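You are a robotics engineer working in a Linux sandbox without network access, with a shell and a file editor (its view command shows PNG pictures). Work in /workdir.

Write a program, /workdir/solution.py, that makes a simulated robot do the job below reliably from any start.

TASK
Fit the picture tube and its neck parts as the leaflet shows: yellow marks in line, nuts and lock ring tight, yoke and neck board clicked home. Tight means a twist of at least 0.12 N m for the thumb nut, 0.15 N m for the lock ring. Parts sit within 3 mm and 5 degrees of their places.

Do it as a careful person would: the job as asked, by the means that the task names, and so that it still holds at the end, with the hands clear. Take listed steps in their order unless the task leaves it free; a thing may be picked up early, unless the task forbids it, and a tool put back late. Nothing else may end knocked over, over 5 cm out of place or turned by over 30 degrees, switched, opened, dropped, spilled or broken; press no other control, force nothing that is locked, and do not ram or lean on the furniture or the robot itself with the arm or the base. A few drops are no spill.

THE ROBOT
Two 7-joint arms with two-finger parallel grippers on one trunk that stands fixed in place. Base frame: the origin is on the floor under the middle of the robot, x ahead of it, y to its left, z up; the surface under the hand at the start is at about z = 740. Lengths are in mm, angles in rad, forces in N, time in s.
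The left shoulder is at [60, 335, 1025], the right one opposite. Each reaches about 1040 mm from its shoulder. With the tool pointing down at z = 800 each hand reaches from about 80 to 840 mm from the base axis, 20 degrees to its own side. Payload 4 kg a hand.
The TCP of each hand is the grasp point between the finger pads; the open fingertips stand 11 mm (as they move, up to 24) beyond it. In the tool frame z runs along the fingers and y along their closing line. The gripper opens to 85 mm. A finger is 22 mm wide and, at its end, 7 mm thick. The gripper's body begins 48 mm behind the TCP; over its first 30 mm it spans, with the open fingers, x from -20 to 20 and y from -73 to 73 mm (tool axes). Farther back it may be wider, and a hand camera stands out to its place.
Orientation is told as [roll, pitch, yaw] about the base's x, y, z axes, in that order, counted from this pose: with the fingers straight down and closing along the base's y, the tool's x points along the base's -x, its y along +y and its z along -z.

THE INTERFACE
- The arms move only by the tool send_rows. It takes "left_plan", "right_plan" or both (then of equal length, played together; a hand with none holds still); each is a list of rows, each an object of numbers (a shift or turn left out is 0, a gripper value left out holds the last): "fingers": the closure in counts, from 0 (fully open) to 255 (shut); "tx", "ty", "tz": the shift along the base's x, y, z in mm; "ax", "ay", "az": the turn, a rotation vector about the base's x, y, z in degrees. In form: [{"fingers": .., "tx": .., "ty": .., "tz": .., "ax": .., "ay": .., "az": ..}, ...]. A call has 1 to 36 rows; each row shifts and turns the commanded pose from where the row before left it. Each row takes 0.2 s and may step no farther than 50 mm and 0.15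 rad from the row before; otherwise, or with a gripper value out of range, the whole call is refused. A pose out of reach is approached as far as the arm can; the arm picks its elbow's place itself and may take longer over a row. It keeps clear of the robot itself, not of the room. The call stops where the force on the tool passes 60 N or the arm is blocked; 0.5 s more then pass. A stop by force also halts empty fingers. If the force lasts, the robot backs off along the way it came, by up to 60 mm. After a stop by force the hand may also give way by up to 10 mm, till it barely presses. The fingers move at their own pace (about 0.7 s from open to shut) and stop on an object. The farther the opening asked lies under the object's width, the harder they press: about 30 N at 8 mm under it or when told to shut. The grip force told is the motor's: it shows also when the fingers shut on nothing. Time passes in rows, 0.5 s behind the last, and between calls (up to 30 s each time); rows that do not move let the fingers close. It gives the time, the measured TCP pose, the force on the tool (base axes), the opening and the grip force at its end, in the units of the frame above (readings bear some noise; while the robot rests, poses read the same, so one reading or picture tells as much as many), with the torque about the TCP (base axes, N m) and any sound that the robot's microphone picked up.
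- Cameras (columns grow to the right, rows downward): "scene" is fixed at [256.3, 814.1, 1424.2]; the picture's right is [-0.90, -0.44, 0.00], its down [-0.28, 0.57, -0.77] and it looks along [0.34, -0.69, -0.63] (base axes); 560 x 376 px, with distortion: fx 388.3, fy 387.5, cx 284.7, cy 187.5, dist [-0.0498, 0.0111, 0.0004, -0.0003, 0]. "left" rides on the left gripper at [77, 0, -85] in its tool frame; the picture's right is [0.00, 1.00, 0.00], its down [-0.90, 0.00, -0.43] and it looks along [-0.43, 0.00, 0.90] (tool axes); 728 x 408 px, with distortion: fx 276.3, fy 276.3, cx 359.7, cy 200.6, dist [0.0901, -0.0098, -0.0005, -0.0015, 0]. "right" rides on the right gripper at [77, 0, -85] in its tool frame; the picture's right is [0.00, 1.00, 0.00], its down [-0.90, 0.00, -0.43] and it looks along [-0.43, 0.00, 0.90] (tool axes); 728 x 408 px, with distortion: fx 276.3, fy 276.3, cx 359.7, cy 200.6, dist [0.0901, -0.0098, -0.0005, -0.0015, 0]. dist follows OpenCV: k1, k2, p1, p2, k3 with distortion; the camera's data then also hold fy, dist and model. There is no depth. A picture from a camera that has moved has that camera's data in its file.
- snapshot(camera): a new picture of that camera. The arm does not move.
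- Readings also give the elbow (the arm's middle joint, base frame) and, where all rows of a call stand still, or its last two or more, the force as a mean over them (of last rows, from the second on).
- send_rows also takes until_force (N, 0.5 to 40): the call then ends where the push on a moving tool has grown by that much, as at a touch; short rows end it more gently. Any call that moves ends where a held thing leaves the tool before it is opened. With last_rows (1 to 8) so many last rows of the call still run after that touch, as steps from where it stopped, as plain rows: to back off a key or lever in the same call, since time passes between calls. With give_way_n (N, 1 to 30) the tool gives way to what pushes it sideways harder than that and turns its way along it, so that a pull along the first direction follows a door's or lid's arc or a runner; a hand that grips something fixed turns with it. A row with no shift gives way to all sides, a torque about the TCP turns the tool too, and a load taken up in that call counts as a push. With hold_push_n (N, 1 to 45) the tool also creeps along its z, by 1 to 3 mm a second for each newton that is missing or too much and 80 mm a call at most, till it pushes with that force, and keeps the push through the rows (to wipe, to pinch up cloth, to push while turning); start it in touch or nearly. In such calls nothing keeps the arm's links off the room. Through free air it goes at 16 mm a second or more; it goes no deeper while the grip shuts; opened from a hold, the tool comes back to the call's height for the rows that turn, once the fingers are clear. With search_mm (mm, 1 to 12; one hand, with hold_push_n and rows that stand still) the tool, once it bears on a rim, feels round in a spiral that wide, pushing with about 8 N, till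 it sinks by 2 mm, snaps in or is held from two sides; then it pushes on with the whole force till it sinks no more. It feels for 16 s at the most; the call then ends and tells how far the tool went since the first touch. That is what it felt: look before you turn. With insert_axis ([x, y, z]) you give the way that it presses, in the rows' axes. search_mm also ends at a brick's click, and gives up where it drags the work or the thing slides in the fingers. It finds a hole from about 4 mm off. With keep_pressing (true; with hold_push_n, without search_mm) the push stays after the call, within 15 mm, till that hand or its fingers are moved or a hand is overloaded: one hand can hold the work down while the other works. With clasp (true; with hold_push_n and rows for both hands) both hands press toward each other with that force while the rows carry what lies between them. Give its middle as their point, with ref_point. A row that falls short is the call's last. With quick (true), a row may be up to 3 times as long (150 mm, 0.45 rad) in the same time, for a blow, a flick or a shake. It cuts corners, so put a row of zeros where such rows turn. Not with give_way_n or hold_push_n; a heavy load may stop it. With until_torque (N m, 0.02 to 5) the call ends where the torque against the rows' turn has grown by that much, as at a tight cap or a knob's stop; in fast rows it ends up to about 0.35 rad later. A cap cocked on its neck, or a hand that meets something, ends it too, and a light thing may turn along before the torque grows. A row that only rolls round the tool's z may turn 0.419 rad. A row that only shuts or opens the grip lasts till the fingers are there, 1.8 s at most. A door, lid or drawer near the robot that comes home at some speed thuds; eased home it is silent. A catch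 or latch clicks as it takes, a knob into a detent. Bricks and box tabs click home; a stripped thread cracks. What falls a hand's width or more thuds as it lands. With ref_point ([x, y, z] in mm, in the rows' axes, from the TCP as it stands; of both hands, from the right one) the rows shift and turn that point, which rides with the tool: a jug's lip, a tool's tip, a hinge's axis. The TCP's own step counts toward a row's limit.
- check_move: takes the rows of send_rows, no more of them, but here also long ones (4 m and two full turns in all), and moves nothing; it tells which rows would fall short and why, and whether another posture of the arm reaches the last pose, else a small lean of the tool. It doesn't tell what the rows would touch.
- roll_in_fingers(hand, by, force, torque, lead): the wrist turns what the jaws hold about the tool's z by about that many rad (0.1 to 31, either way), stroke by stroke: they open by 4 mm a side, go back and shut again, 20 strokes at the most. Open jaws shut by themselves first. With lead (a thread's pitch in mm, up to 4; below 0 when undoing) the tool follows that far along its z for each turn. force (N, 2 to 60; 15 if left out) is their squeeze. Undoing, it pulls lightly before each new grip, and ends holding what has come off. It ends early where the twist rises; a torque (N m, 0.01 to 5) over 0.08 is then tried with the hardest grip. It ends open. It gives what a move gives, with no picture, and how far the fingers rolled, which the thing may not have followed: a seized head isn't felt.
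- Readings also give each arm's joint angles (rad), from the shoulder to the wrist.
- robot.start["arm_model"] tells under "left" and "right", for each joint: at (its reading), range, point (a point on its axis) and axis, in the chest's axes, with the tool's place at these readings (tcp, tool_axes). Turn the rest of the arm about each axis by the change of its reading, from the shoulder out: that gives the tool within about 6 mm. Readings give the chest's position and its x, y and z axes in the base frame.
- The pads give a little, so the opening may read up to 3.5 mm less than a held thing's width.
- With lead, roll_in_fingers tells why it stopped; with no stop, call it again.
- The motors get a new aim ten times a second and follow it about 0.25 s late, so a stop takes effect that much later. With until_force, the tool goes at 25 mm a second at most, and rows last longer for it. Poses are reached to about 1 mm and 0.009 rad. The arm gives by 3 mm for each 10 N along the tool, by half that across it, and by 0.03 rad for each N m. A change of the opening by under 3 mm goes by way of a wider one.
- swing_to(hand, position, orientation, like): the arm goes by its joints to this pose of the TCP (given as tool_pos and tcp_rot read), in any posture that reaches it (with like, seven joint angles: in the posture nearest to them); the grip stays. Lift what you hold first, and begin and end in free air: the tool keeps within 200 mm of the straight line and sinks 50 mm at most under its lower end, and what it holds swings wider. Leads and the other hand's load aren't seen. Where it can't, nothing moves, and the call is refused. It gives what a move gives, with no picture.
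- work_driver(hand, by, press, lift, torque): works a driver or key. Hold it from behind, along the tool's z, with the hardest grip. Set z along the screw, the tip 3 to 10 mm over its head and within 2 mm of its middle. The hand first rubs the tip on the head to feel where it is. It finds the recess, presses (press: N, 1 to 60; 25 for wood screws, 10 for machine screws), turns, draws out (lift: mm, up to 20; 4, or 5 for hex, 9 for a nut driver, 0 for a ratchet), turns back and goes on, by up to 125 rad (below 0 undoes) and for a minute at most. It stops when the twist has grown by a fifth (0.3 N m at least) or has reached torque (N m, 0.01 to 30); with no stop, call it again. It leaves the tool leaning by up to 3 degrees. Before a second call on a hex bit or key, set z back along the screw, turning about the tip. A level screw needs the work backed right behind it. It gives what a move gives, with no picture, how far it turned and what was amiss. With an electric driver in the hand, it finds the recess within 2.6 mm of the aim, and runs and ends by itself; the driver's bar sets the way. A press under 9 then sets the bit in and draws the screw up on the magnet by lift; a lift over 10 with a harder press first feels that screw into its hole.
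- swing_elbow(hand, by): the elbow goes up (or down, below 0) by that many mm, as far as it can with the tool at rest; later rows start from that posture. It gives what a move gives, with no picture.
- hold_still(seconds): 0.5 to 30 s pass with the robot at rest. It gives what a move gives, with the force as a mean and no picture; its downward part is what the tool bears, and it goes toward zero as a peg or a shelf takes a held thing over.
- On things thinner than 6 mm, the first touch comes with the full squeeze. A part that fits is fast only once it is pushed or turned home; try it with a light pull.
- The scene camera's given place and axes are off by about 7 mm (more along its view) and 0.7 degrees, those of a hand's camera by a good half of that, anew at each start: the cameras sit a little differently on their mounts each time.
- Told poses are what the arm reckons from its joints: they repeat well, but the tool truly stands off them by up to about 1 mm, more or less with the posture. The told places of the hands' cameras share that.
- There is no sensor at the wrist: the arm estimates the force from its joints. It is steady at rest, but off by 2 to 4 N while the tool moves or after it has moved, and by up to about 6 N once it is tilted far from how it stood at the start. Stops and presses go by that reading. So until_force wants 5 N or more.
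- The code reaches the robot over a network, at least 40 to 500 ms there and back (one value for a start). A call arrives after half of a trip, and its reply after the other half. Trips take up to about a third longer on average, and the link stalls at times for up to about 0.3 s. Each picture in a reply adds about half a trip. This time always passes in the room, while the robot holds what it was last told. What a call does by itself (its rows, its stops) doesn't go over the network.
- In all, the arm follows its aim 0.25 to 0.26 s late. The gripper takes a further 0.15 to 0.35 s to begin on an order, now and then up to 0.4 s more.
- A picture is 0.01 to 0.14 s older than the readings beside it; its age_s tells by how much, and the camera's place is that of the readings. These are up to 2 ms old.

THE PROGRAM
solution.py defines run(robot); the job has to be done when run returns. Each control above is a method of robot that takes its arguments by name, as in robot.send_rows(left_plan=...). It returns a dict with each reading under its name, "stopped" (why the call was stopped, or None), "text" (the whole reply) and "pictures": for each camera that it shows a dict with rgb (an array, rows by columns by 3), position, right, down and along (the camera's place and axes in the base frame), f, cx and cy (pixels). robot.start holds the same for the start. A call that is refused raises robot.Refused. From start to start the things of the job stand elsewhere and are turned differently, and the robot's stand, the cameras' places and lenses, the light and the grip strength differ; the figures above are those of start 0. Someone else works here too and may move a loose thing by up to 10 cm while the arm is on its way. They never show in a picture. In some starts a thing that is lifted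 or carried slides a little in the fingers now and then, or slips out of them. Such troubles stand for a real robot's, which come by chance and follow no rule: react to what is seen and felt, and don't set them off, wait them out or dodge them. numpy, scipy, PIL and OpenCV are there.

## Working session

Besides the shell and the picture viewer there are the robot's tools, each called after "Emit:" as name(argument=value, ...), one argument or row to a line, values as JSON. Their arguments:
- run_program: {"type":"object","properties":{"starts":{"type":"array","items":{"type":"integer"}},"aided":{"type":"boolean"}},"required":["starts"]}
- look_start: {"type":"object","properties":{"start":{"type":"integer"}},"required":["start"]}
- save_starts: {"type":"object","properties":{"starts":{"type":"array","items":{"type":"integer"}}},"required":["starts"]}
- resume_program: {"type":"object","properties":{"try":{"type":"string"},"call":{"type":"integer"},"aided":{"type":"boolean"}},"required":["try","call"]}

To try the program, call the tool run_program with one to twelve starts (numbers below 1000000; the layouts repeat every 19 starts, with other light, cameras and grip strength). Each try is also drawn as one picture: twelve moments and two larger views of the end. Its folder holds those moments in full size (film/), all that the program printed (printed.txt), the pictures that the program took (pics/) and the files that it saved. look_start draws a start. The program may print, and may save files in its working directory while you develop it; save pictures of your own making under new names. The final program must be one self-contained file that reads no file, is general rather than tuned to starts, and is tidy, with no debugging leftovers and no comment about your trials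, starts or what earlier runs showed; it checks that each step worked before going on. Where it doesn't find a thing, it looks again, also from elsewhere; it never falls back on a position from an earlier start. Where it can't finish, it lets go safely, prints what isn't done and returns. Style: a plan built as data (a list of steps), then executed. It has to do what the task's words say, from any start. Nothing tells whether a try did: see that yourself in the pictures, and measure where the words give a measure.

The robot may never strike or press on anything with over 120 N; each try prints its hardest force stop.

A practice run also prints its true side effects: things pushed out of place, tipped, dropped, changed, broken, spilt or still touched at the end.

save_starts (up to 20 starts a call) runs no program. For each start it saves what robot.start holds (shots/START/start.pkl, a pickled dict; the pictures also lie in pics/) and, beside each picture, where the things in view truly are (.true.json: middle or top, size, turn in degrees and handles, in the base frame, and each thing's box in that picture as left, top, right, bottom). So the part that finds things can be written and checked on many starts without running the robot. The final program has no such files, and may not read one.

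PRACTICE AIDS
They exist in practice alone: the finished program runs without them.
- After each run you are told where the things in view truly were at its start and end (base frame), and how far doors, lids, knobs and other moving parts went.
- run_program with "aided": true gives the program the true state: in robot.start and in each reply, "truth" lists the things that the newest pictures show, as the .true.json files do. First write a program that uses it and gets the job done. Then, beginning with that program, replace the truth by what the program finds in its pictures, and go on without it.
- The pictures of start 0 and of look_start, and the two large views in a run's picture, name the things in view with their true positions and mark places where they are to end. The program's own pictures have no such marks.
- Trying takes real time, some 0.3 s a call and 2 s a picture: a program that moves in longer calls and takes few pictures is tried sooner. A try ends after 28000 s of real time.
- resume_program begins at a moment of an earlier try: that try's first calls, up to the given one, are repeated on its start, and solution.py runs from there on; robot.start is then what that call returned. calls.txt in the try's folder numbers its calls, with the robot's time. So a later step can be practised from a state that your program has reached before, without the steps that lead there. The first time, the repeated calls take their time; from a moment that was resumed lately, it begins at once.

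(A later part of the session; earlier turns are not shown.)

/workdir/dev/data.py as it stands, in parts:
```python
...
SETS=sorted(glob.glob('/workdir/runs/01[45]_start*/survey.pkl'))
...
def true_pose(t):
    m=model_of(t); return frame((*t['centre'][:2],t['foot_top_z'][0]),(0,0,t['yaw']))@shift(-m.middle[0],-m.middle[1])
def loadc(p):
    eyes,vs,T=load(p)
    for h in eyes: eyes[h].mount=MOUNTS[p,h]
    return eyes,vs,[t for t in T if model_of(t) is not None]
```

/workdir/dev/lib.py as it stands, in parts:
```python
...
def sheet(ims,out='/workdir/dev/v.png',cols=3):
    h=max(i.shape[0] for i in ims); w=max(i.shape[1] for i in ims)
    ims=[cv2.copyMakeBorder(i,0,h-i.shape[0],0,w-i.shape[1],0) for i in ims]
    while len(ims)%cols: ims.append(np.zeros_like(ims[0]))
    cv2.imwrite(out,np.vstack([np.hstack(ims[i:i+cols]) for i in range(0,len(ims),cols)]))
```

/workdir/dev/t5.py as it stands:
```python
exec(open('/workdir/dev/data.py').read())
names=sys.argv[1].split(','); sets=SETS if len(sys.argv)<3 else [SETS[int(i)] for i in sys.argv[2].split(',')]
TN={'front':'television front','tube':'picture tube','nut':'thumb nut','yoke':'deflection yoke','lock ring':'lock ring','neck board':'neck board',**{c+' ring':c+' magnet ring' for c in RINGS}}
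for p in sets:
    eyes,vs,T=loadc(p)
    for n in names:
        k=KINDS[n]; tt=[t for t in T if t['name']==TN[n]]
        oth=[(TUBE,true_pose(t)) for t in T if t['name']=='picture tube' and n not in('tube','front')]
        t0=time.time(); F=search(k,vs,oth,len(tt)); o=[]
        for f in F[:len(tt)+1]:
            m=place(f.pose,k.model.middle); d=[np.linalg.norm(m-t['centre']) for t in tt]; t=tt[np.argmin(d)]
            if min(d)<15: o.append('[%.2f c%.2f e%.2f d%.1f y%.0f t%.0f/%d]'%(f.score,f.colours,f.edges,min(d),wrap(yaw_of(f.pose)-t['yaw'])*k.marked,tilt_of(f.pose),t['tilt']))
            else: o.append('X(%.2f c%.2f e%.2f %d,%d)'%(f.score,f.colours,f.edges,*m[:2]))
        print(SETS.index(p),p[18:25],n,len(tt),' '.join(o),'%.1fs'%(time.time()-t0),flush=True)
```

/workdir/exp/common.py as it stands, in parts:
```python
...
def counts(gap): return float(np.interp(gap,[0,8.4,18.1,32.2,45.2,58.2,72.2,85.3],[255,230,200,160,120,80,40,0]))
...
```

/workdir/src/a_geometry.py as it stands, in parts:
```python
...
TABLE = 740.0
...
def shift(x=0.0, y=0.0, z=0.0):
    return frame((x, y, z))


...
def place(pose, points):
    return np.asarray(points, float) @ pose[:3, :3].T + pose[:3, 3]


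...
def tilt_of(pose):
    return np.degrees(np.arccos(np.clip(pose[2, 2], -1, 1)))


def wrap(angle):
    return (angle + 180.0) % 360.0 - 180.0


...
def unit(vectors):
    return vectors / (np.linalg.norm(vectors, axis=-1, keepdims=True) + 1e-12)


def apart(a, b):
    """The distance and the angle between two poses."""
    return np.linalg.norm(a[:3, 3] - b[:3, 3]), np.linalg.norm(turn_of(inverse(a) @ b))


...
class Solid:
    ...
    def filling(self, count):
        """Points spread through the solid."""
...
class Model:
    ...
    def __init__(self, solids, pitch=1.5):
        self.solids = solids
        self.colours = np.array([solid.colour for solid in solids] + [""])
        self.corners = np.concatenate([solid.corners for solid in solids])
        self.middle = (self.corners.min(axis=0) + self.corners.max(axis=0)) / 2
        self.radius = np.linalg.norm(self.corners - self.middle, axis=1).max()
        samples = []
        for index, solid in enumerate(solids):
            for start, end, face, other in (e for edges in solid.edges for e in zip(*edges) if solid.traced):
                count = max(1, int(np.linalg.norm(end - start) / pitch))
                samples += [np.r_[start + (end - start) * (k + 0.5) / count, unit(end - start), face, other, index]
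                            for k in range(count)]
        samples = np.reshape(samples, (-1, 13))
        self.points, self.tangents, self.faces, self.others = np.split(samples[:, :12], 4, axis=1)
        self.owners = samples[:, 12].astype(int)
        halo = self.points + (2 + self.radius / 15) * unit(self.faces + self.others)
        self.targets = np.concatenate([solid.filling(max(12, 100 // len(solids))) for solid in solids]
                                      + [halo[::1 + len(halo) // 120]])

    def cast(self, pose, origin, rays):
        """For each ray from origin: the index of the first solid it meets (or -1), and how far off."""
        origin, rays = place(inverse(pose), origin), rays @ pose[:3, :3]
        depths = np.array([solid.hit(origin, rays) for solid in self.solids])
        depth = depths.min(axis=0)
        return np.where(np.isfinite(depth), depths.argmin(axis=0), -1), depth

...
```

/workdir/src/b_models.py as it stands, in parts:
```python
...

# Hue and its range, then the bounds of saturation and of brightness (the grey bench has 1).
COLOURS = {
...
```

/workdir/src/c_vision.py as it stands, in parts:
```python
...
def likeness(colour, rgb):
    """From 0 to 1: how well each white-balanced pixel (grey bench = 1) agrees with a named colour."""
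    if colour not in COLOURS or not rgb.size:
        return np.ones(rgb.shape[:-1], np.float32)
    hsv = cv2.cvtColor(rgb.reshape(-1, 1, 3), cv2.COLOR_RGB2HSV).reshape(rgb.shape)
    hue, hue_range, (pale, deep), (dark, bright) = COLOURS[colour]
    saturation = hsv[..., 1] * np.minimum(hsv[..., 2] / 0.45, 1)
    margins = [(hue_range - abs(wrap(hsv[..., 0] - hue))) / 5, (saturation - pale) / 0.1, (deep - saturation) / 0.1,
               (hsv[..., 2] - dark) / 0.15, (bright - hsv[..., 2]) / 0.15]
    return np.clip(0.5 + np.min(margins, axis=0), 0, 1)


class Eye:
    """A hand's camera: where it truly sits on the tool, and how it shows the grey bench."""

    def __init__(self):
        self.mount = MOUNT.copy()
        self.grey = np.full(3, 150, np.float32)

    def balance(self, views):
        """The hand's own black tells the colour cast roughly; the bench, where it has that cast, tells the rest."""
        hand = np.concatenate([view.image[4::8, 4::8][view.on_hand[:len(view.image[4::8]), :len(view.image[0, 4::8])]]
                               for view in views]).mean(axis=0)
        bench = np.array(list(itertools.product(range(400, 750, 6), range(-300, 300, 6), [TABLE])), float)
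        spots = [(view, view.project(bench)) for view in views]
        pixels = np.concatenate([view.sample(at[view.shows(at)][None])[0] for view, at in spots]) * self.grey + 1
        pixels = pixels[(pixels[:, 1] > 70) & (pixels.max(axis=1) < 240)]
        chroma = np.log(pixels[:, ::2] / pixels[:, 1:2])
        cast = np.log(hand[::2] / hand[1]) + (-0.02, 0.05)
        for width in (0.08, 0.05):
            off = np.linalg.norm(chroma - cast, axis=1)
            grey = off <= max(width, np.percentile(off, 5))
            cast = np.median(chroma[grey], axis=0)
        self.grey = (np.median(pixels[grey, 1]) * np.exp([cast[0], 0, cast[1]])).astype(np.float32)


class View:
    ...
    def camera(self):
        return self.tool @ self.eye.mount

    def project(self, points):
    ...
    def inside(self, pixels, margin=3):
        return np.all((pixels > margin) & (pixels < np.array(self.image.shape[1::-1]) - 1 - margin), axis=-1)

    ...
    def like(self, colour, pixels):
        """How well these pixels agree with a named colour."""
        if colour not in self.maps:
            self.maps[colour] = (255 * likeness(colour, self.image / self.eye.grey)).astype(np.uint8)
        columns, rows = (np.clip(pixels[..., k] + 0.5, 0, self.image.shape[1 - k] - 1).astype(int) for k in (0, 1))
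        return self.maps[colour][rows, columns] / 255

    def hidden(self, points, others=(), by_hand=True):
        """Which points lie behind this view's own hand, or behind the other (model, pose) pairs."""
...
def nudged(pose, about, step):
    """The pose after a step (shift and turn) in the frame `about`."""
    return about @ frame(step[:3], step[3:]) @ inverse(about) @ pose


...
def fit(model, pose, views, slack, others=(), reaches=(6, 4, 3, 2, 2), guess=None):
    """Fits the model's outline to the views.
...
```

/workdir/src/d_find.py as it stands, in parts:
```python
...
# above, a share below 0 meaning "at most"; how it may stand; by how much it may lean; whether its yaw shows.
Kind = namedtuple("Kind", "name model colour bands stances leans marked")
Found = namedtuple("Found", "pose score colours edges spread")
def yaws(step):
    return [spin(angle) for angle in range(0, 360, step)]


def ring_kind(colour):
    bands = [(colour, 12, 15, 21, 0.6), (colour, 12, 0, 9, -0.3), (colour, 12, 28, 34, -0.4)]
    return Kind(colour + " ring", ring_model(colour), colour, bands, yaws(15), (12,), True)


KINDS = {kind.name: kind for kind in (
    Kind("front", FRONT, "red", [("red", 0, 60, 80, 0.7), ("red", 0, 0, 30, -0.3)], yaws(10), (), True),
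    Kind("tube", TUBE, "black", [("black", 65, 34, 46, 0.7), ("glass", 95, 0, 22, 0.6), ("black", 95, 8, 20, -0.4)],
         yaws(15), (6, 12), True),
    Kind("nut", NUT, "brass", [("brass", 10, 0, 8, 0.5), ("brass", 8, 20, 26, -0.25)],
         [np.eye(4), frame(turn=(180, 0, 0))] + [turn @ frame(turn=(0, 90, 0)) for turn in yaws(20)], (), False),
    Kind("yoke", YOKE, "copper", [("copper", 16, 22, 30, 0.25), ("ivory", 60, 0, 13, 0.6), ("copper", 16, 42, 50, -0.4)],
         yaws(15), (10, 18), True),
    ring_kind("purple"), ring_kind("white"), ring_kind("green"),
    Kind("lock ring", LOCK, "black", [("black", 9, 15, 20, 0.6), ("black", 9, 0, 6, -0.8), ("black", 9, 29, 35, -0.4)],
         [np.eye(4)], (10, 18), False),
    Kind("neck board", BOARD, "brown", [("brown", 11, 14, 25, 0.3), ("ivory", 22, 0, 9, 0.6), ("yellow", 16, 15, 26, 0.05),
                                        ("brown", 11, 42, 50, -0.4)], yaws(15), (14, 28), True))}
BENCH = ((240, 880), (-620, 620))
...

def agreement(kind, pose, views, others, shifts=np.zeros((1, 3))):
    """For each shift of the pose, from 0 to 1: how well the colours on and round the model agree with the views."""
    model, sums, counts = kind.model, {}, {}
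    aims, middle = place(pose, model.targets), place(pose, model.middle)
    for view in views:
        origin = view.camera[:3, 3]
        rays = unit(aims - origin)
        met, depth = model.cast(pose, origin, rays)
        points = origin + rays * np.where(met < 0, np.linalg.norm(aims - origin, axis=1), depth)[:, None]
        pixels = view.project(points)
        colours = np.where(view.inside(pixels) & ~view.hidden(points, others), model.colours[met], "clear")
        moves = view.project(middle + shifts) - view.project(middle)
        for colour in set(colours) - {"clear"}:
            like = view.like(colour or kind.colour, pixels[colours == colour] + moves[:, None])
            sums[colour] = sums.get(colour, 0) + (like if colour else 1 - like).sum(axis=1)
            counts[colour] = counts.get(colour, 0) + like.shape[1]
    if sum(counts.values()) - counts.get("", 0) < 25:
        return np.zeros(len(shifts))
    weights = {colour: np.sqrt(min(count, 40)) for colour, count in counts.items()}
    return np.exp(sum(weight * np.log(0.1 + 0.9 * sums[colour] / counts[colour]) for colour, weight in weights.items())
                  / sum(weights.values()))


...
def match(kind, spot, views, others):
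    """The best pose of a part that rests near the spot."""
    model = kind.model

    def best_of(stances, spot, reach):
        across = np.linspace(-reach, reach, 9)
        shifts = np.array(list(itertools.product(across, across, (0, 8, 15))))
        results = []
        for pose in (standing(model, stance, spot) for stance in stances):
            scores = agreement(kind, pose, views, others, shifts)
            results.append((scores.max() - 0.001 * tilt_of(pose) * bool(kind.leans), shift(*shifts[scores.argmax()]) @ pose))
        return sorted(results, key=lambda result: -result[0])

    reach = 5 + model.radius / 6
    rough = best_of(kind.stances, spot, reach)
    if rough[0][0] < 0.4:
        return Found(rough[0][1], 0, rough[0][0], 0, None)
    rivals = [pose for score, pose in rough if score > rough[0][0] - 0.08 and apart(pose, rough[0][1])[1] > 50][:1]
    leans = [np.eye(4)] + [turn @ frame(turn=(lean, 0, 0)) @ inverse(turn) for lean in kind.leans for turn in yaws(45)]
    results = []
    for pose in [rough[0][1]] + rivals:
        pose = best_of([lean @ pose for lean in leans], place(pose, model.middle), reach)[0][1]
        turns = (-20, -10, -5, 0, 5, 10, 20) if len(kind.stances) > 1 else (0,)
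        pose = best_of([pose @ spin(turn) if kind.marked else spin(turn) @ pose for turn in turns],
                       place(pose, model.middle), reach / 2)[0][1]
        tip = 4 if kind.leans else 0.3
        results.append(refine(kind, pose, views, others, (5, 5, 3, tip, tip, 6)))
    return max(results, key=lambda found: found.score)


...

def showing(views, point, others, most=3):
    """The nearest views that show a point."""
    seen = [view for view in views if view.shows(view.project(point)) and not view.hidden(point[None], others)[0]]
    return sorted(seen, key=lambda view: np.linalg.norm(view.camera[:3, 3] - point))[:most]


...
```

View /workdir/dev/v.png

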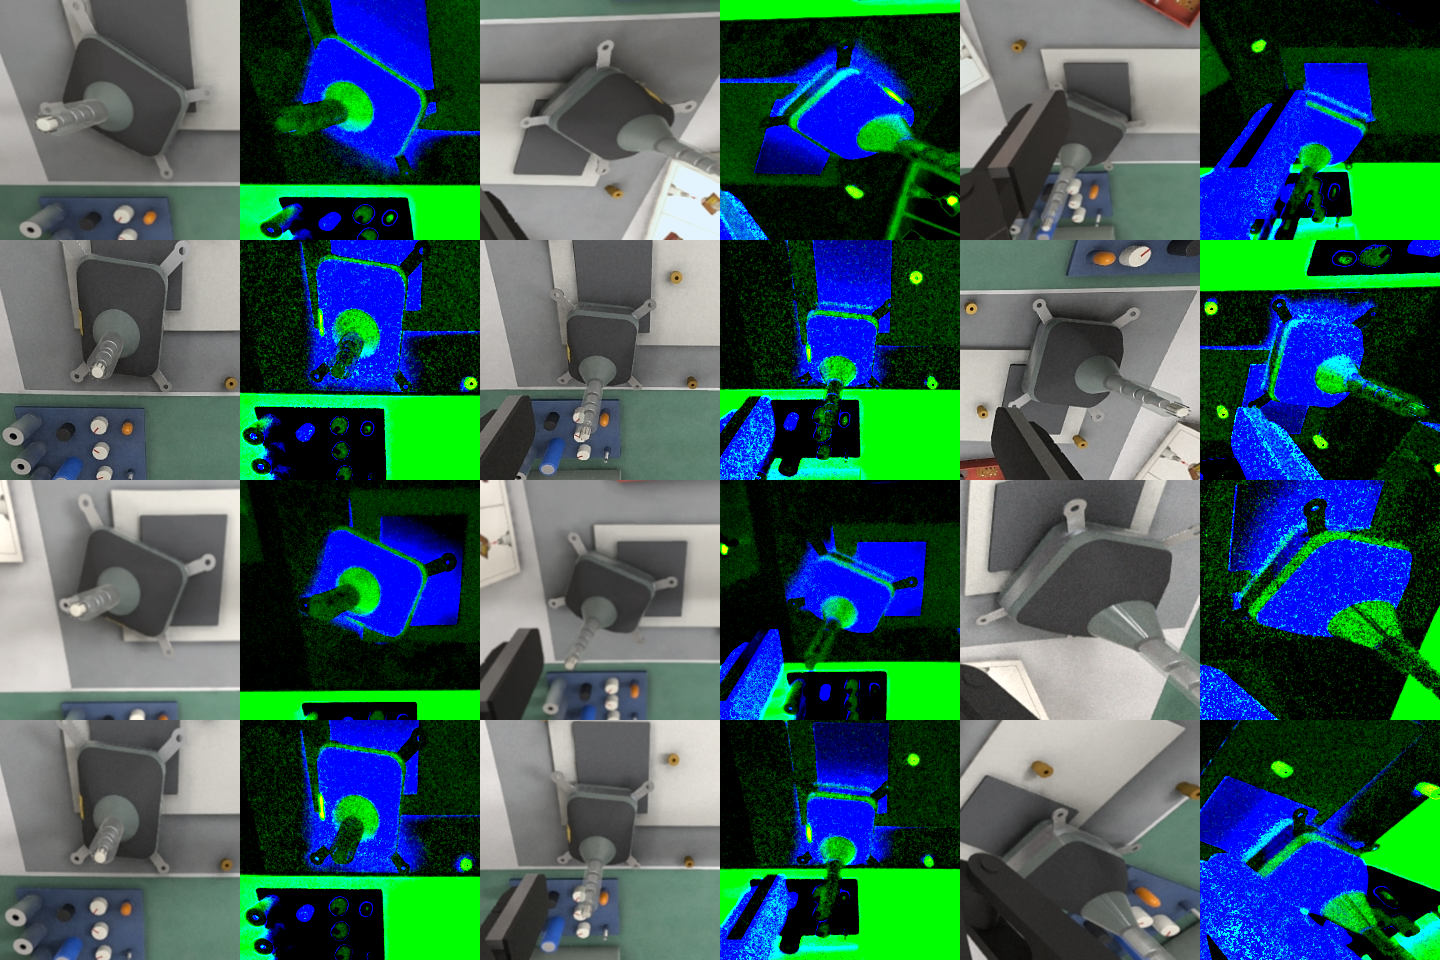

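```bash
cd /workdir && python3 - <<'E'
s=open('src/b_models.py').read()
a=s.index('# Hue and its range'); b=s.index('STUDS =')
s=s[:a]+'''# The bounds of hue, saturation and brightness (the grey bench has 1); polished brass has a second set for its glare.
COLOURS = {
    "red": [((-3, 15), (0.33, 2), (0.2, 9))],
    "copper": [((12, 28), (0.42, 2), (0.2, 9))],
    "brown": [((19, 36), (0.3, 2), (0.3, 9))],
    "brass": [((32, 45), (0.28, 2), (0.25, 9)), ((32, 70), (0.17, 0.55), (1.2, 9))],
    "yellow": [((40, 62), (0.42, 2), (0.55, 9))],
    "green": [((114, 154), (0.26, 2), (0.4, 9))],
    "purple": [((252, 292), (0.26, 2), (0.4, 9))],
    "glass": [((75, 190), (0.025, 0.17), (0.35, 1.3))],
    "white": [(None, (-1, 0.2), (1.15, 9))],
    "ivory": [(None, (-1, 0.3), (0.6, 9))],
    "metal": [(None, (-1, 0.22), (0.5, 9))],
    "black": [(None, (-1, 0.24), (-1, 0.62))],
    "hole": [(None, (-1, 2), (-1, 0.7))],
}
BENCH_LIKE = ("ivory", "metal")
'''+s[b:]
open('src/b_models.py','w').write(s)

s=open('src/a_geometry.py').read()
a=s.index('        halo = self.points'); b=s.index('    def cast(self')
s=s[:a]+'''        spread = np.arange(0, len(samples), 1 + len(samples) // 120)
        outward = (1 + self.radius / 40) * unit(self.faces + self.others)[spread]
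        self.targets = np.concatenate([solid.filling(max(8, 100 // len(solids))) for solid in solids]
                                      + [self.points[spread] + side * outward for side in (-1, 1.5)])

'''+s[b:]
open('src/a_geometry.py','w').write(s)

s=open('src/c_vision.py').read()
a=s.index('    hsv = cv2.cvtColor'); b=s.index('class Eye')
s=s[:a]+'''    hue, saturation, value = cv2.cvtColor(rgb.reshape(-1, 1, 3), cv2.COLOR_RGB2HSV)[:, 0].T
    saturation = saturation * np.minimum(value / 0.45, 1)
    best = -1
    for hues, (pale, deep), (dark, bright) in COLOURS[colour]:
        margins = [(saturation - pale) / min(0.1, abs(pale)), (deep - saturation) / 0.1,
                   (value - dark) / 0.15, (bright - value) / 0.15]
        if hues:
            margins.append(2 - 4 * abs(wrap(hue - sum(hues) / 2)) / (hues[1] - hues[0]))
        best = np.maximum(best, np.min(margins, axis=0))
    return np.clip(0.5 + best, 0, 1).reshape(rgb.shape[:-1])


'''+s[b:]
s=s.replace('''            self.maps[colour] = (255 * likeness(colour, self.image / self.eye.grey)).astype(np.uint8)
''','''            smooth = cv2.GaussianBlur(self.image, (0, 0), 1.2 if colour == "glass" else 0.5)
            self.maps[colour] = (255 * likeness(colour, smooth / self.eye.grey)).astype(np.uint8)
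''')
open('src/c_vision.py','w').write(s)

s=open('src/d_find.py').read()
s=s.replace('''    rivals = [pose for score, pose in rough if score > rough[0][0] - 0.08 and apart(pose, rough[0][1])[1] > 50][:1]
''','''    rivals = []
    for score, pose in rough:
        unlike = [apart(pose, rival)[1] if kind.marked else abs(tilt_of(pose) - tilt_of(rival)) for rival in rivals]
        if score > rough[0][0] - 0.12 and min(unlike, default=180) > 50 and len(rivals) < 3:
            rivals.append(pose)
''').replace('for pose in [rough[0][1]] + rivals:','for pose in rivals:')
s=s.replace('''[("black", 65, 34, 46, 0.7), ("glass", 95, 0, 22, 0.6), ("black", 95, 8, 20, -0.4)]''','''[("black", 65, 34, 46, 0.7), ("glass", 90, 12, 23, 0.5), ("glass", 65, 34, 46, -0.4)]''')
open('src/d_find.py','w').write(s)
E
python3 dev/t5.py "tube,nut"
```

```text
0 start0/ tube 1 [0.41 c0.70 e0.16 d2.4 y-28 t7/0] X(0.38 c0.64 e0.19 791,663) 4.9s
0 start0/ nut 4 [0.81 c0.82 e0.97 d1.8 y0 t0/0] [0.79 c0.86 e0.84 d6.0 y-0 t0/0] [0.77 c0.81 e0.89 d2.1 y0 t0/0] [0.74 c0.86 e0.72 d2.0 y0 t90/0] X(0.60 c0.81 e0.47 707,-610) 5.7s
1 start1/ tube 1 [0.67 c0.89 e0.51 d2.1 y1 t4/0] X(0.40 c0.69 e0.16 794,640) 5.0s
1 start1/ nut 4 [0.81 c0.82 e0.98 d1.2 y-0 t0/0] [0.80 c0.81 e0.97 d1.2 y0 t0/0] [0.80 c0.84 e0.91 d1.8 y-0 t0/0] [0.75 c0.91 e0.63 d4.6 y-0 t90/0] X(0.36 c0.59 e0.23 553,-27) 5.4s
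2 start3/ tube 1 [0.66 c0.87 e0.53 d3.0 y-0 t4/0] X(0.34 c0.59 e0.16 906,618) 5.4s
2 start3/ nut 4 [0.91 c0.93 e0.96 d1.5 y-0 t0/0] [0.81 c0.85 e0.90 d1.4 y0 t0/0] [0.80 c0.84 e0.90 d2.1 y0 t90/90] [0.78 c0.81 e0.93 d2.3 y-0 t0/0] X(0.42 c0.71 e0.18 764,-43) 5.6s
3 start7/ tube 1 [0.68 c0.81 e0.67 d4.1 y1 t7/11] X(0.38 c0.66 e0.16 602,634) 4.2s
3 start7/ nut 4 [0.93 c0.93 e1.00 d2.3 y-0 t0/0] [0.90 c0.91 e0.99 d1.6 y-0 t0/0] [0.88 c0.89 e0.96 d1.8 y-0 t0/0] [0.69 c0.83 e0.67 d1.6 y0 t0/0] X(0.54 c0.71 e0.51 446,-413) 6.2s
4 start11 tube 1 [0.73 c0.92 e0.58 d0.9 y2 t3/0] X(0.42 c0.70 e0.20 719,604) 5.8s
4 start11 nut 4 [0.79 c0.88 e0.79 d1.3 y0 t90/90] [0.77 c0.89 e0.73 d1.7 y0 t90/0] [0.76 c0.90 e0.69 d1.5 y-0 t90/0] [0.75 c0.77 e0.93 d1.6 y-0 t0/0] X(0.47 c0.72 e0.32 560,-478) 5.0s
5 start12 tube 1 [0.43 c0.75 e0.16 d8.3 y-22 t5/10] X(0.28 c0.51 e0.09 667,561) 6.4s
5 start12 nut 4 [0.84 c0.85 e0.97 d1.5 y-0 t0/0] [0.74 c0.88 e0.68 d2.0 y-0 t90/0] [0.69 c0.87 e0.59 d1.9 y-0 t90/0] [0.67 c0.88 e0.53 d3.0 y0 t90/0] X(0.58 c0.83 e0.39 595,-611) 4.4s
6 start13 tube 1 [0.80 c0.84 e0.90 d3.4 y0 t0/0] X(0.29 c0.52 e0.11 742,574) 6.2s
6 start13 nut 4 [0.86 c0.87 e0.98 d1.6 y-0 t0/0] [0.82 c0.83 e0.97 d0.8 y0 t0/0] [0.80 c0.83 e0.93 d1.5 y-0 t0/0] [0.76 c0.89 e0.71 d1.6 y-0 t90/0] X(0.54 c0.80 e0.36 694,-612) 5.2s
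7 start16 tube 1 [0.57 c0.86 e0.32 d1.6 y-7 t12/11] X(0.47 c0.77 e0.22 747,642) 6.4s
7 start16 nut 4 [0.92 c0.93 e0.97 d2.1 y0 t0/0] [0.91 c0.91 e0.99 d2.0 y0 t0/0] [0.84 c0.85 e0.97 d1.7 y0 t0/0] [0.69 c0.77 e0.77 d2.3 y0 t0/0] X(0.49 c0.74 e0.33 615,-450) 5.6s
8 start17 tube 1 [0.64 c0.87 e0.47 d4.2 y3 t12/10] X(0.40 c0.70 e0.15 724,646) 6.6s
8 start17 nut 4 [0.90 c0.91 e0.97 d2.4 y-0 t0/0] [0.79 c0.83 e0.90 d1.1 y0 t0/0] [0.77 c0.82 e0.88 d0.6 y0 t0/0] [0.58 c0.70 e0.68 d2.8 y-0 t0/0] X(0.44 c0.71 e0.23 832,-54) 5.9s
9 start21 tube 1 [0.80 c0.92 e0.74 d4.5 y-1 t3/0] X(0.39 c0.66 e0.18 726,584) 4.9s
9 start21 nut 4 [0.84 c0.88 e0.92 d1.2 y-0 t0/0] [0.84 c0.84 e0.99 d1.7 y0 t0/0] [0.83 c0.89 e0.86 d2.6 y0 t0/0] [0.67 c0.86 e0.57 d2.6 y0 t90/0] X(0.46 c0.72 e0.26 858,-169) 6.1s
10 start22 tube 1 [0.66 c0.87 e0.52 d4.4 y1 t4/0] X(0.49 c0.77 e0.28 758,645) 5.8s
10 start22 nut 4 [0.82 c0.90 e0.84 d1.5 y0 t90/90] [0.73 c0.82 e0.80 d2.5 y-0 t0/0] [0.69 c0.77 e0.78 d1.0 y0 t0/0] [0.66 c0.86 e0.53 d4.9 y0 t90/0] X(0.38 c0.65 e0.18 766,-49) 5.0s
11 start24 tube 1 [0.90 c0.94 e0.92 d0.9 y-1 t13/13] X(0.49 c0.80 e0.24 679,678) 5.6s
11 start24 nut 4 [0.88 c0.89 e0.96 d0.3 y-0 t0/0] [0.85 c0.87 e0.95 d1.3 y-0 t0/0] [0.80 c0.89 e0.78 d3.5 y-0 t90/0] [0.74 c0.84 e0.76 d0.9 y0 t0/0] X(0.44 c0.71 e0.25 789,-93) 5.8s
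12 start25 tube 1 [0.71 c0.88 e0.62 d5.8 y-0 t4/0] X(0.49 c0.76 e0.29 641,632) 6.8s
12 start25 nut 4 [0.93 c0.94 e0.99 d0.8 y-0 t0/0] [0.91 c0.92 e1.00 d2.2 y-0 t0/0] [0.89 c0.93 e0.90 d1.3 y0 t90/90] [0.88 c0.90 e0.97 d1.4 y0 t0/0] X(0.50 c0.73 e0.36 811,-215) 5.3s
13 start26 tube 1 X(0.48 c0.79 e0.22 596,360) X(0.40 c0.70 e0.16 663,635) 6.9s
13 start26 nut 4 [0.85 c0.86 e0.97 d2.4 y-0 t0/0] [0.71 c0.79 e0.79 d1.9 y-0 t0/0] [0.66 c0.74 e0.78 d1.2 y0 t0/0] [0.62 c0.85 e0.45 d1.8 y-0 t90/0] X(0.46 c0.73 e0.25 809,67) 5.2s
14 start27 tube 1 [0.43 c0.76 e0.13 d3.0 y113 t12/13] X(0.37 c0.64 e0.17 703,647) 6.2s
14 start27 nut 4 [0.80 c0.81 e0.98 d2.2 y-0 t0/0] [0.76 c0.89 e0.70 d2.5 y-0 t90/0] [0.76 c0.90 e0.68 d3.0 y-0 t90/0] X(0.62 c0.74 e0.67 575,-627) X(0.61 c0.74 e0.64 793,-627) 4.2s
15 start29 tube 1 [0.61 c0.81 e0.51 d2.8 y-179 t7/10] X(0.38 c0.67 e0.14 637,625) 8.3s
15 start29 nut 4 [0.82 c0.90 e0.82 d6.1 y-0 t90/0] [0.77 c0.80 e0.94 d2.3 y-0 t0/0] [0.63 c0.70 e0.80 d1.4 y0 t180/0] [0.60 c0.81 e0.48 d6.0 y0 t90/0] X(0.45 c0.72 e0.24 743,-69) 6.7s
```

```bash
cd /workdir && python3 - <<'E'
s=open('src/d_find.py').read()
a=s.index('def agreement('); b=s.index('def showing(')
s=s[:a]+'''class Pattern:
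    """The colours that a part in a given pose should show, on it and just round it, in some views."""

    def __init__(self, kind, pose, views, others):
        self.pose, self.about = pose, shift(*place(pose, kind.model.middle))
        self.key, self.patches, self.counts = kind.colour, [], {}
        aims = place(pose, kind.model.targets)
        for view in views:
            origin = view.camera[:3, 3]
            rays = unit(aims - origin)
            met, depth = kind.model.cast(pose, origin, rays)
            points = origin + rays * np.where(met < 0, np.linalg.norm(aims - origin, axis=1), depth)[:, None]
            pixels = view.project(points)
            slopes = np.stack([view.project(place(nudged(np.eye(4), self.about, step), points)) - pixels
                               for step in np.eye(6)]).astype(np.float32)
            colours = np.where(view.inside(pixels) & ~view.hidden(points, others), kind.model.colours[met], "clear")
            for colour in set(colours) - {"clear"}:
                chosen = colours == colour
                self.patches.append((view, colour, pixels[chosen].astype(np.float32), slopes[:, chosen]))
                self.counts[colour] = self.counts.get(colour, 0) + chosen.sum()

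    def agreement(self, steps=np.zeros((1, 6))):
        """From 0 to 1, for each small step (shift and turn) of the pose: how well the views agree."""
        if sum(self.counts.values()) - self.counts.get("", 0) < 30:
            return np.zeros(len(steps))
        shares = dict.fromkeys(self.counts, 0)
        for view, colour, pixels, slopes in self.patches:
            like = view.like(colour or self.key, pixels + np.tensordot(steps.astype(np.float32), slopes, 1))
            shares[colour] += (like if colour else 1 - like).sum(axis=1) / self.counts[colour]
        weights = [np.sqrt(min(count, 10 if colour == "hole" else 60)) for colour, count in self.counts.items()]
        return np.exp(np.average(np.log(0.1 + 0.9 * np.array(list(shares.values()))), axis=0, weights=weights))

    def best(self, steps):
        scores = self.agreement(steps)
        return scores.max(), nudged(self.pose, self.about, steps[scores.argmax()])

    def climb(self, spread):
        """The best pose near by: random steps, drawn ever closer round those that agree best."""
        draws = np.random.default_rng(0).normal(size=(4, 250, 6))
        steps = draws[0] * spread
        for draw in draws[1:]:
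            leaders = steps[np.argsort(self.agreement(steps))[-25:]]
            steps = leaders.mean(axis=0) + draw * leaders.std(axis=0)
        return self.best(steps)[1]


def standing(model, stance, spot):
    """The model in this stance, its middle over the spot and its lowest point on the bench."""
    pose = stance.copy()
    pose[:3, 3] = *(spot - place(stance, model.middle))[:2], TABLE - place(stance, model.corners)[:, 2].min()
    return pose


def match(kind, spot, views, others):
    """The best pose of a part that rests near the spot."""
    reach = 5 + kind.model.radius / 6
    across = np.linspace(-reach, reach, 9)
    steps = np.array(list(itertools.product(across, across, (0, 8, 15), [0], [0], [0])))
    rough = sorted((Pattern(kind, standing(kind.model, stance, spot), views, others).best(steps)
                    for stance in kind.stances), key=lambda result: -result[0])
    rivals = []
    for score, pose in rough:
        unlike = [apart(pose, rival)[1] if kind.marked else abs(tilt_of(pose) - tilt_of(rival)) for rival in rivals]
        if score > max(0.4, rough[0][0] - 0.2) and min(unlike, default=180) > 35 and len(rivals) < kind.rivals:
            rivals.append(pose)
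    spread = np.array([reach / 3, reach / 3, 3, kind.lean, kind.lean, 10 if len(kind.stances) > 1 else 0.1])
    results = [Found(rough[0][1], 0, rough[0][0], 0, None)]
    for pose in rivals:
        for share in (1, 0.7, 0.4):
            pose = Pattern(kind, pose, views, others).climb(spread * share)
        results.append(refine(kind, pose, views, others, (5, 5, 3, kind.lean / 2, kind.lean / 2, 6)))
    return max(results, key=lambda found: found.score)


def refine(kind, pose, views, others, slack, reaches=(4, 3, 3, 2, 2)):
    """Fits the outline, starting from a pose that is nearly right, and judges the result."""
    fitted = fit(kind.model, pose, views, slack, others, reaches)
    colours = Pattern(kind, fitted.pose, views, others).agreement()[0]
    return Found(fitted.pose, colours * (1 + fitted.edges) / 2, colours, fitted.edges, fitted.spread)


'''+s[b:]
s=s.replace('"name model colour bands stances leans marked"','"name model colour bands stances lean marked rivals"')
s=s.replace('yaws(15), (12,), True)','yaws(15), 3, True, 1)').replace('yaws(10), (), True)','yaws(10), 0.3, True, 2)').replace('yaws(15), (6, 12), True)','yaws(15), 7, True, 5)')
s=s.replace('for turn in yaws(20)], (), False)','for turn in yaws(20)], 0.5, False, 3)').replace('yaws(15), (10, 18), True)','yaws(15), 7, True, 3)').replace('[np.eye(4)], (10, 18), False)','[np.eye(4)], 8, False, 1)').replace('yaws(15), (14, 28), True)','yaws(15), 14, True, 3)')
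open('src/d_find.py','w').write(s)
E
python3 dev/t5.py "tube,nut" 0,1,2,3,4,5,6,7 > /tmp/a.txt & python3 dev/t5.py "tube,nut" 8,9,10,11,12,13,14,15 > /tmp/b.txt; wait; cat /tmp/a.txt /tmp/b.txt | sort -k3,3 -s
```

```text
0 start0/ nut 4 [0.86 c0.88 e0.96 d1.8 y0 t0/0] [0.83 c0.87 e0.91 d2.3 y0 t0/0] [0.82 c0.89 e0.85 d5.8 y-0 t1/0] [0.76 c0.80 e0.91 d1.4 y-0 t1/0] X(0.54 c0.76 e0.42 715,-618) 6.1s
1 start1/ nut 4 [0.84 c0.86 e0.97 d1.2 y-0 t1/0] [0.84 c0.86 e0.96 d1.2 y0 t1/0] [0.83 c0.87 e0.89 d1.9 y-0 t0/0] [0.81 c0.83 e0.95 d1.2 y0 t0/0] X(0.34 c0.60 e0.13 558,-21) 6.1s
2 start3/ nut 4 [0.92 c0.95 e0.95 d1.3 y-0 t1/0] [0.84 c0.87 e0.93 d2.3 y-0 t0/0] [0.84 c0.88 e0.90 d1.4 y0 t1/0] [0.84 c0.87 e0.93 d2.2 y0 t89/90] X(0.41 c0.62 e0.33 684,-371) 7.0s
3 start7/ nut 4 [0.95 c0.95 e1.00 d2.3 y-0 t1/0] [0.91 c0.91 e0.99 d1.6 y0 t1/0] [0.87 c0.89 e0.96 d1.8 y0 t0/0] [0.72 c0.86 e0.67 d1.5 y0 t0/0] X(0.53 c0.73 e0.44 446,-412) 7.6s
4 start11 nut 4 [0.81 c0.88 e0.84 d1.5 y0 t90/90] [0.79 c0.81 e0.95 d1.8 y-0 t1/0] [0.76 c0.81 e0.87 d3.3 y-0 t1/0] [0.76 c0.88 e0.71 d2.1 y-0 t89/0] X(0.44 c0.67 e0.31 560,-480) 5.7s
5 start12 nut 4 [0.88 c0.89 e0.97 d1.5 y-0 t1/0] [0.74 c0.88 e0.68 d3.0 y-0 t90/0] [0.71 c0.88 e0.62 d4.2 y-0 t90/0] [0.69 c0.87 e0.60 d4.6 y0 t90/0] X(0.55 c0.65 e0.68 526,-577) 6.1s
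6 start13 nut 4 [0.90 c0.90 e0.99 d1.5 y-0 t0/0] [0.85 c0.87 e0.97 d0.9 y0 t1/0] [0.85 c0.88 e0.94 d1.5 y-0 t1/0] [0.72 c0.86 e0.68 d1.1 y-0 t89/0] X(0.56 c0.69 e0.61 785,-575) 6.0s
7 start16 nut 4 [0.94 c0.96 e0.96 d2.2 y0 t0/0] [0.92 c0.93 e0.98 d2.0 y0 t0/0] [0.84 c0.86 e0.96 d1.7 y0 t0/0] [0.73 c0.82 e0.79 d2.2 y0 t0/0] X(0.47 c0.71 e0.32 615,-450) 6.7s
8 start17 nut 4 [0.94 c0.94 e0.98 d2.4 y-0 t0/0] [0.81 c0.86 e0.89 d1.2 y0 t1/0] [0.80 c0.86 e0.87 d0.7 y0 t1/0] [0.65 c0.77 e0.68 d2.8 y-0 t0/0] X(0.40 c0.66 e0.23 834,101) 6.8s
9 start21 nut 4 [0.90 c0.90 e1.00 d1.8 y0 t1/0] [0.88 c0.91 e0.93 d1.2 y-0 t1/0] [0.85 c0.91 e0.88 d2.4 y0 t1/0] [0.71 c0.82 e0.75 d0.8 y0 t1/0] X(0.41 c0.67 e0.22 849,-169) 7.6s
10 start22 nut 4 [0.82 c0.90 e0.83 d1.5 y0 t90/90] [0.75 c0.84 e0.77 d2.3 y-0 t0/0] [0.74 c0.82 e0.81 d1.1 y0 t1/0] [0.68 c0.79 e0.72 d1.3 y0 t1/0] X(0.36 c0.64 e0.11 766,-50) 6.4s
11 start24 nut 4 [0.90 c0.92 e0.97 d0.3 y-0 t0/0] [0.88 c0.90 e0.95 d1.3 y-0 t1/0] [0.83 c0.85 e0.94 d1.2 y0 t1/0] [0.75 c0.85 e0.77 d0.9 y0 t0/0] X(0.45 c0.68 e0.31 800,-95) 7.1s
12 start25 nut 4 [0.92 c0.93 e0.99 d0.8 y0 t1/0] [0.92 c0.93 e0.99 d2.2 y-0 t1/0] [0.92 c0.93 e0.97 d1.6 y0 t1/0] [0.89 c0.93 e0.91 d1.2 y0 t90/90] X(0.48 c0.70 e0.36 810,-210) 6.4s
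13 start26 nut 4 [0.85 c0.86 e0.97 d2.5 y0 t1/0] [0.79 c0.87 e0.80 d4.7 y-0 t1/0] [0.75 c0.85 e0.78 d2.0 y-0 t1/0] [0.64 c0.78 e0.63 d2.0 y0 t1/0] X(0.48 c0.70 e0.38 444,-424) 6.4s
14 start27 nut 4 [0.83 c0.84 e0.98 d2.3 y-0 t0/0] [0.82 c0.84 e0.96 d1.5 y0 t0/0] [0.75 c0.79 e0.90 d0.8 y0 t1/0] X(0.61 c0.75 e0.63 575,-627) [0.58 c0.81 e0.44 d2.6 y-0 t89/0] 5.7s
15 start29 nut 4 [0.82 c0.91 e0.80 d6.6 y-0 t90/0] [0.82 c0.84 e0.94 d2.3 y-0 t0/0] [0.77 c0.83 e0.86 d4.0 y-0 t0/0] [0.54 c0.81 e0.34 d5.3 y0 t90/0] X(0.41 c0.68 e0.21 743,-72) 7.0s
0 start0/ tube 1 [0.65 c0.84 e0.55 d0.8 y-2 t1/0] X(0.39 c0.69 e0.12 798,671) 5.7s
1 start1/ tube 1 [0.74 c0.91 e0.62 d1.2 y0 t2/0] X(0.39 c0.67 e0.16 837,634) 5.4s
2 start3/ tube 1 [0.83 c0.88 e0.88 d0.8 y0 t0/0] X(0.32 c0.57 e0.14 807,625) 6.3s
3 start7/ tube 1 [0.80 c0.84 e0.91 d1.1 y-0 t11/11] X(0.47 c0.72 e0.30 838,637) 6.1s
4 start11 tube 1 [0.85 c0.90 e0.90 d0.9 y1 t0/0] X(0.39 c0.65 e0.19 721,606) 6.3s
5 start12 tube 1 [0.62 c0.77 e0.60 d2.0 y1 t9/10] X(0.31 c0.54 e0.13 680,570) 7.7s
6 start13 tube 1 [0.81 c0.85 e0.91 d3.4 y0 t0/0] X(0.26 c0.46 e0.12 745,594) 6.2s
7 start16 tube 1 [0.77 c0.87 e0.77 d0.5 y-1 t11/11] X(0.44 c0.72 e0.22 788,639) 7.4s
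8 start17 tube 1 [0.62 c0.80 e0.56 d8.0 y3 t8/10] X(0.38 c0.67 e0.14 752,645) 8.6s
9 start21 tube 1 [0.90 c0.93 e0.92 d0.9 y-0 t0/0] X(0.37 c0.63 e0.18 715,600) 6.6s
10 start22 tube 1 [0.81 c0.86 e0.88 d1.5 y0 t0/0] X(0.45 c0.73 e0.24 754,642) 6.0s
11 start24 tube 1 [0.90 c0.94 e0.92 d0.9 y-1 t13/13] X(0.49 c0.80 e0.23 683,681) 7.3s
12 start25 tube 1 [0.89 c0.93 e0.91 d0.8 y0 t0/0] X(0.46 c0.73 e0.28 641,616) 8.3s
13 start26 tube 1 [0.83 c0.87 e0.91 d1.0 y-0 t11/11] X(0.42 c0.70 e0.19 664,643) 8.8s
14 start27 tube 1 [0.80 c0.89 e0.78 d0.7 y1 t13/13] X(0.35 c0.60 e0.15 702,650) 5.8s
15 start29 tube 1 [0.82 c0.87 e0.88 d1.1 y-1 t10/10] X(0.40 c0.65 e0.23 618,640) 7.7s
```

```bash
cd /workdir && cat > dev/t6.py <<'E'
exec(open('/workdir/dev/data.py').read())
ims=[]
for i in (5,15):
    eyes,vs,T=loadc(SETS[i]); oth=[(TUBE,true_pose(t)) for t in T if t['name']=='picture tube']
    for t in [t for t in T if t['name']=='thumb nut']:
        P=true_pose(t); V=showing(vs,np.array(t['centre']),oth,3); f=refine(KINDS['nut'],P,V,oth,(3,3,2,.3,.3,1)); print(i,t['centre'],f.score,f.colours,f.edges,f.pose[:3,3]-P[:3,3])
        for v in (V+V+V)[:3]: ims.append(draw(v,[(NUT,f.pose)],sc=200))
sheet(ims,cols=6)
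E
python3 dev/t6.py
```

```text
5 [343.0, 524.0, 749.0] 0.6444175663230656 0.7096549001977462 0.8161434977578476 [-0.19  0.61 -1.66]
5 [316.0, 441.0, 749.0] 0.6946044363778641 0.7443336223541084 0.8663793103448276 [ 0.28  0.71 -1.31]
5 [378.0, 487.0, 749.0] 0.6752314555269859 0.7455340041653888 0.8114035087719298 [ 0.16  1.18 -1.87]
5 [635.0, 122.0, 749.0] 0.8778781835736177 0.8912663040202742 0.9699570815450643 [ 0.65  0.31 -1.17]
15 [284.0, 160.0, 749.0] 0.7340233226340389 0.7777730570956704 0.8875 [ 3.38 -1.3   0.34]
15 [290.0, 444.0, 749.0] 0.8223433819288755 0.8444692128327914 0.9475982532751092 [ 0.7   1.07 -1.82]
15 [320.0, 283.0, 749.0] 0.7468307093551957 0.8119390276066744 0.839622641509434 [ 0.17  0.98 -3.79]
15 [320.0, 4.0, 749.0] 0.5007944669294067 0.6562134394247399 0.5263157894736842 [ 1.37 -0.36 -0.83]
```

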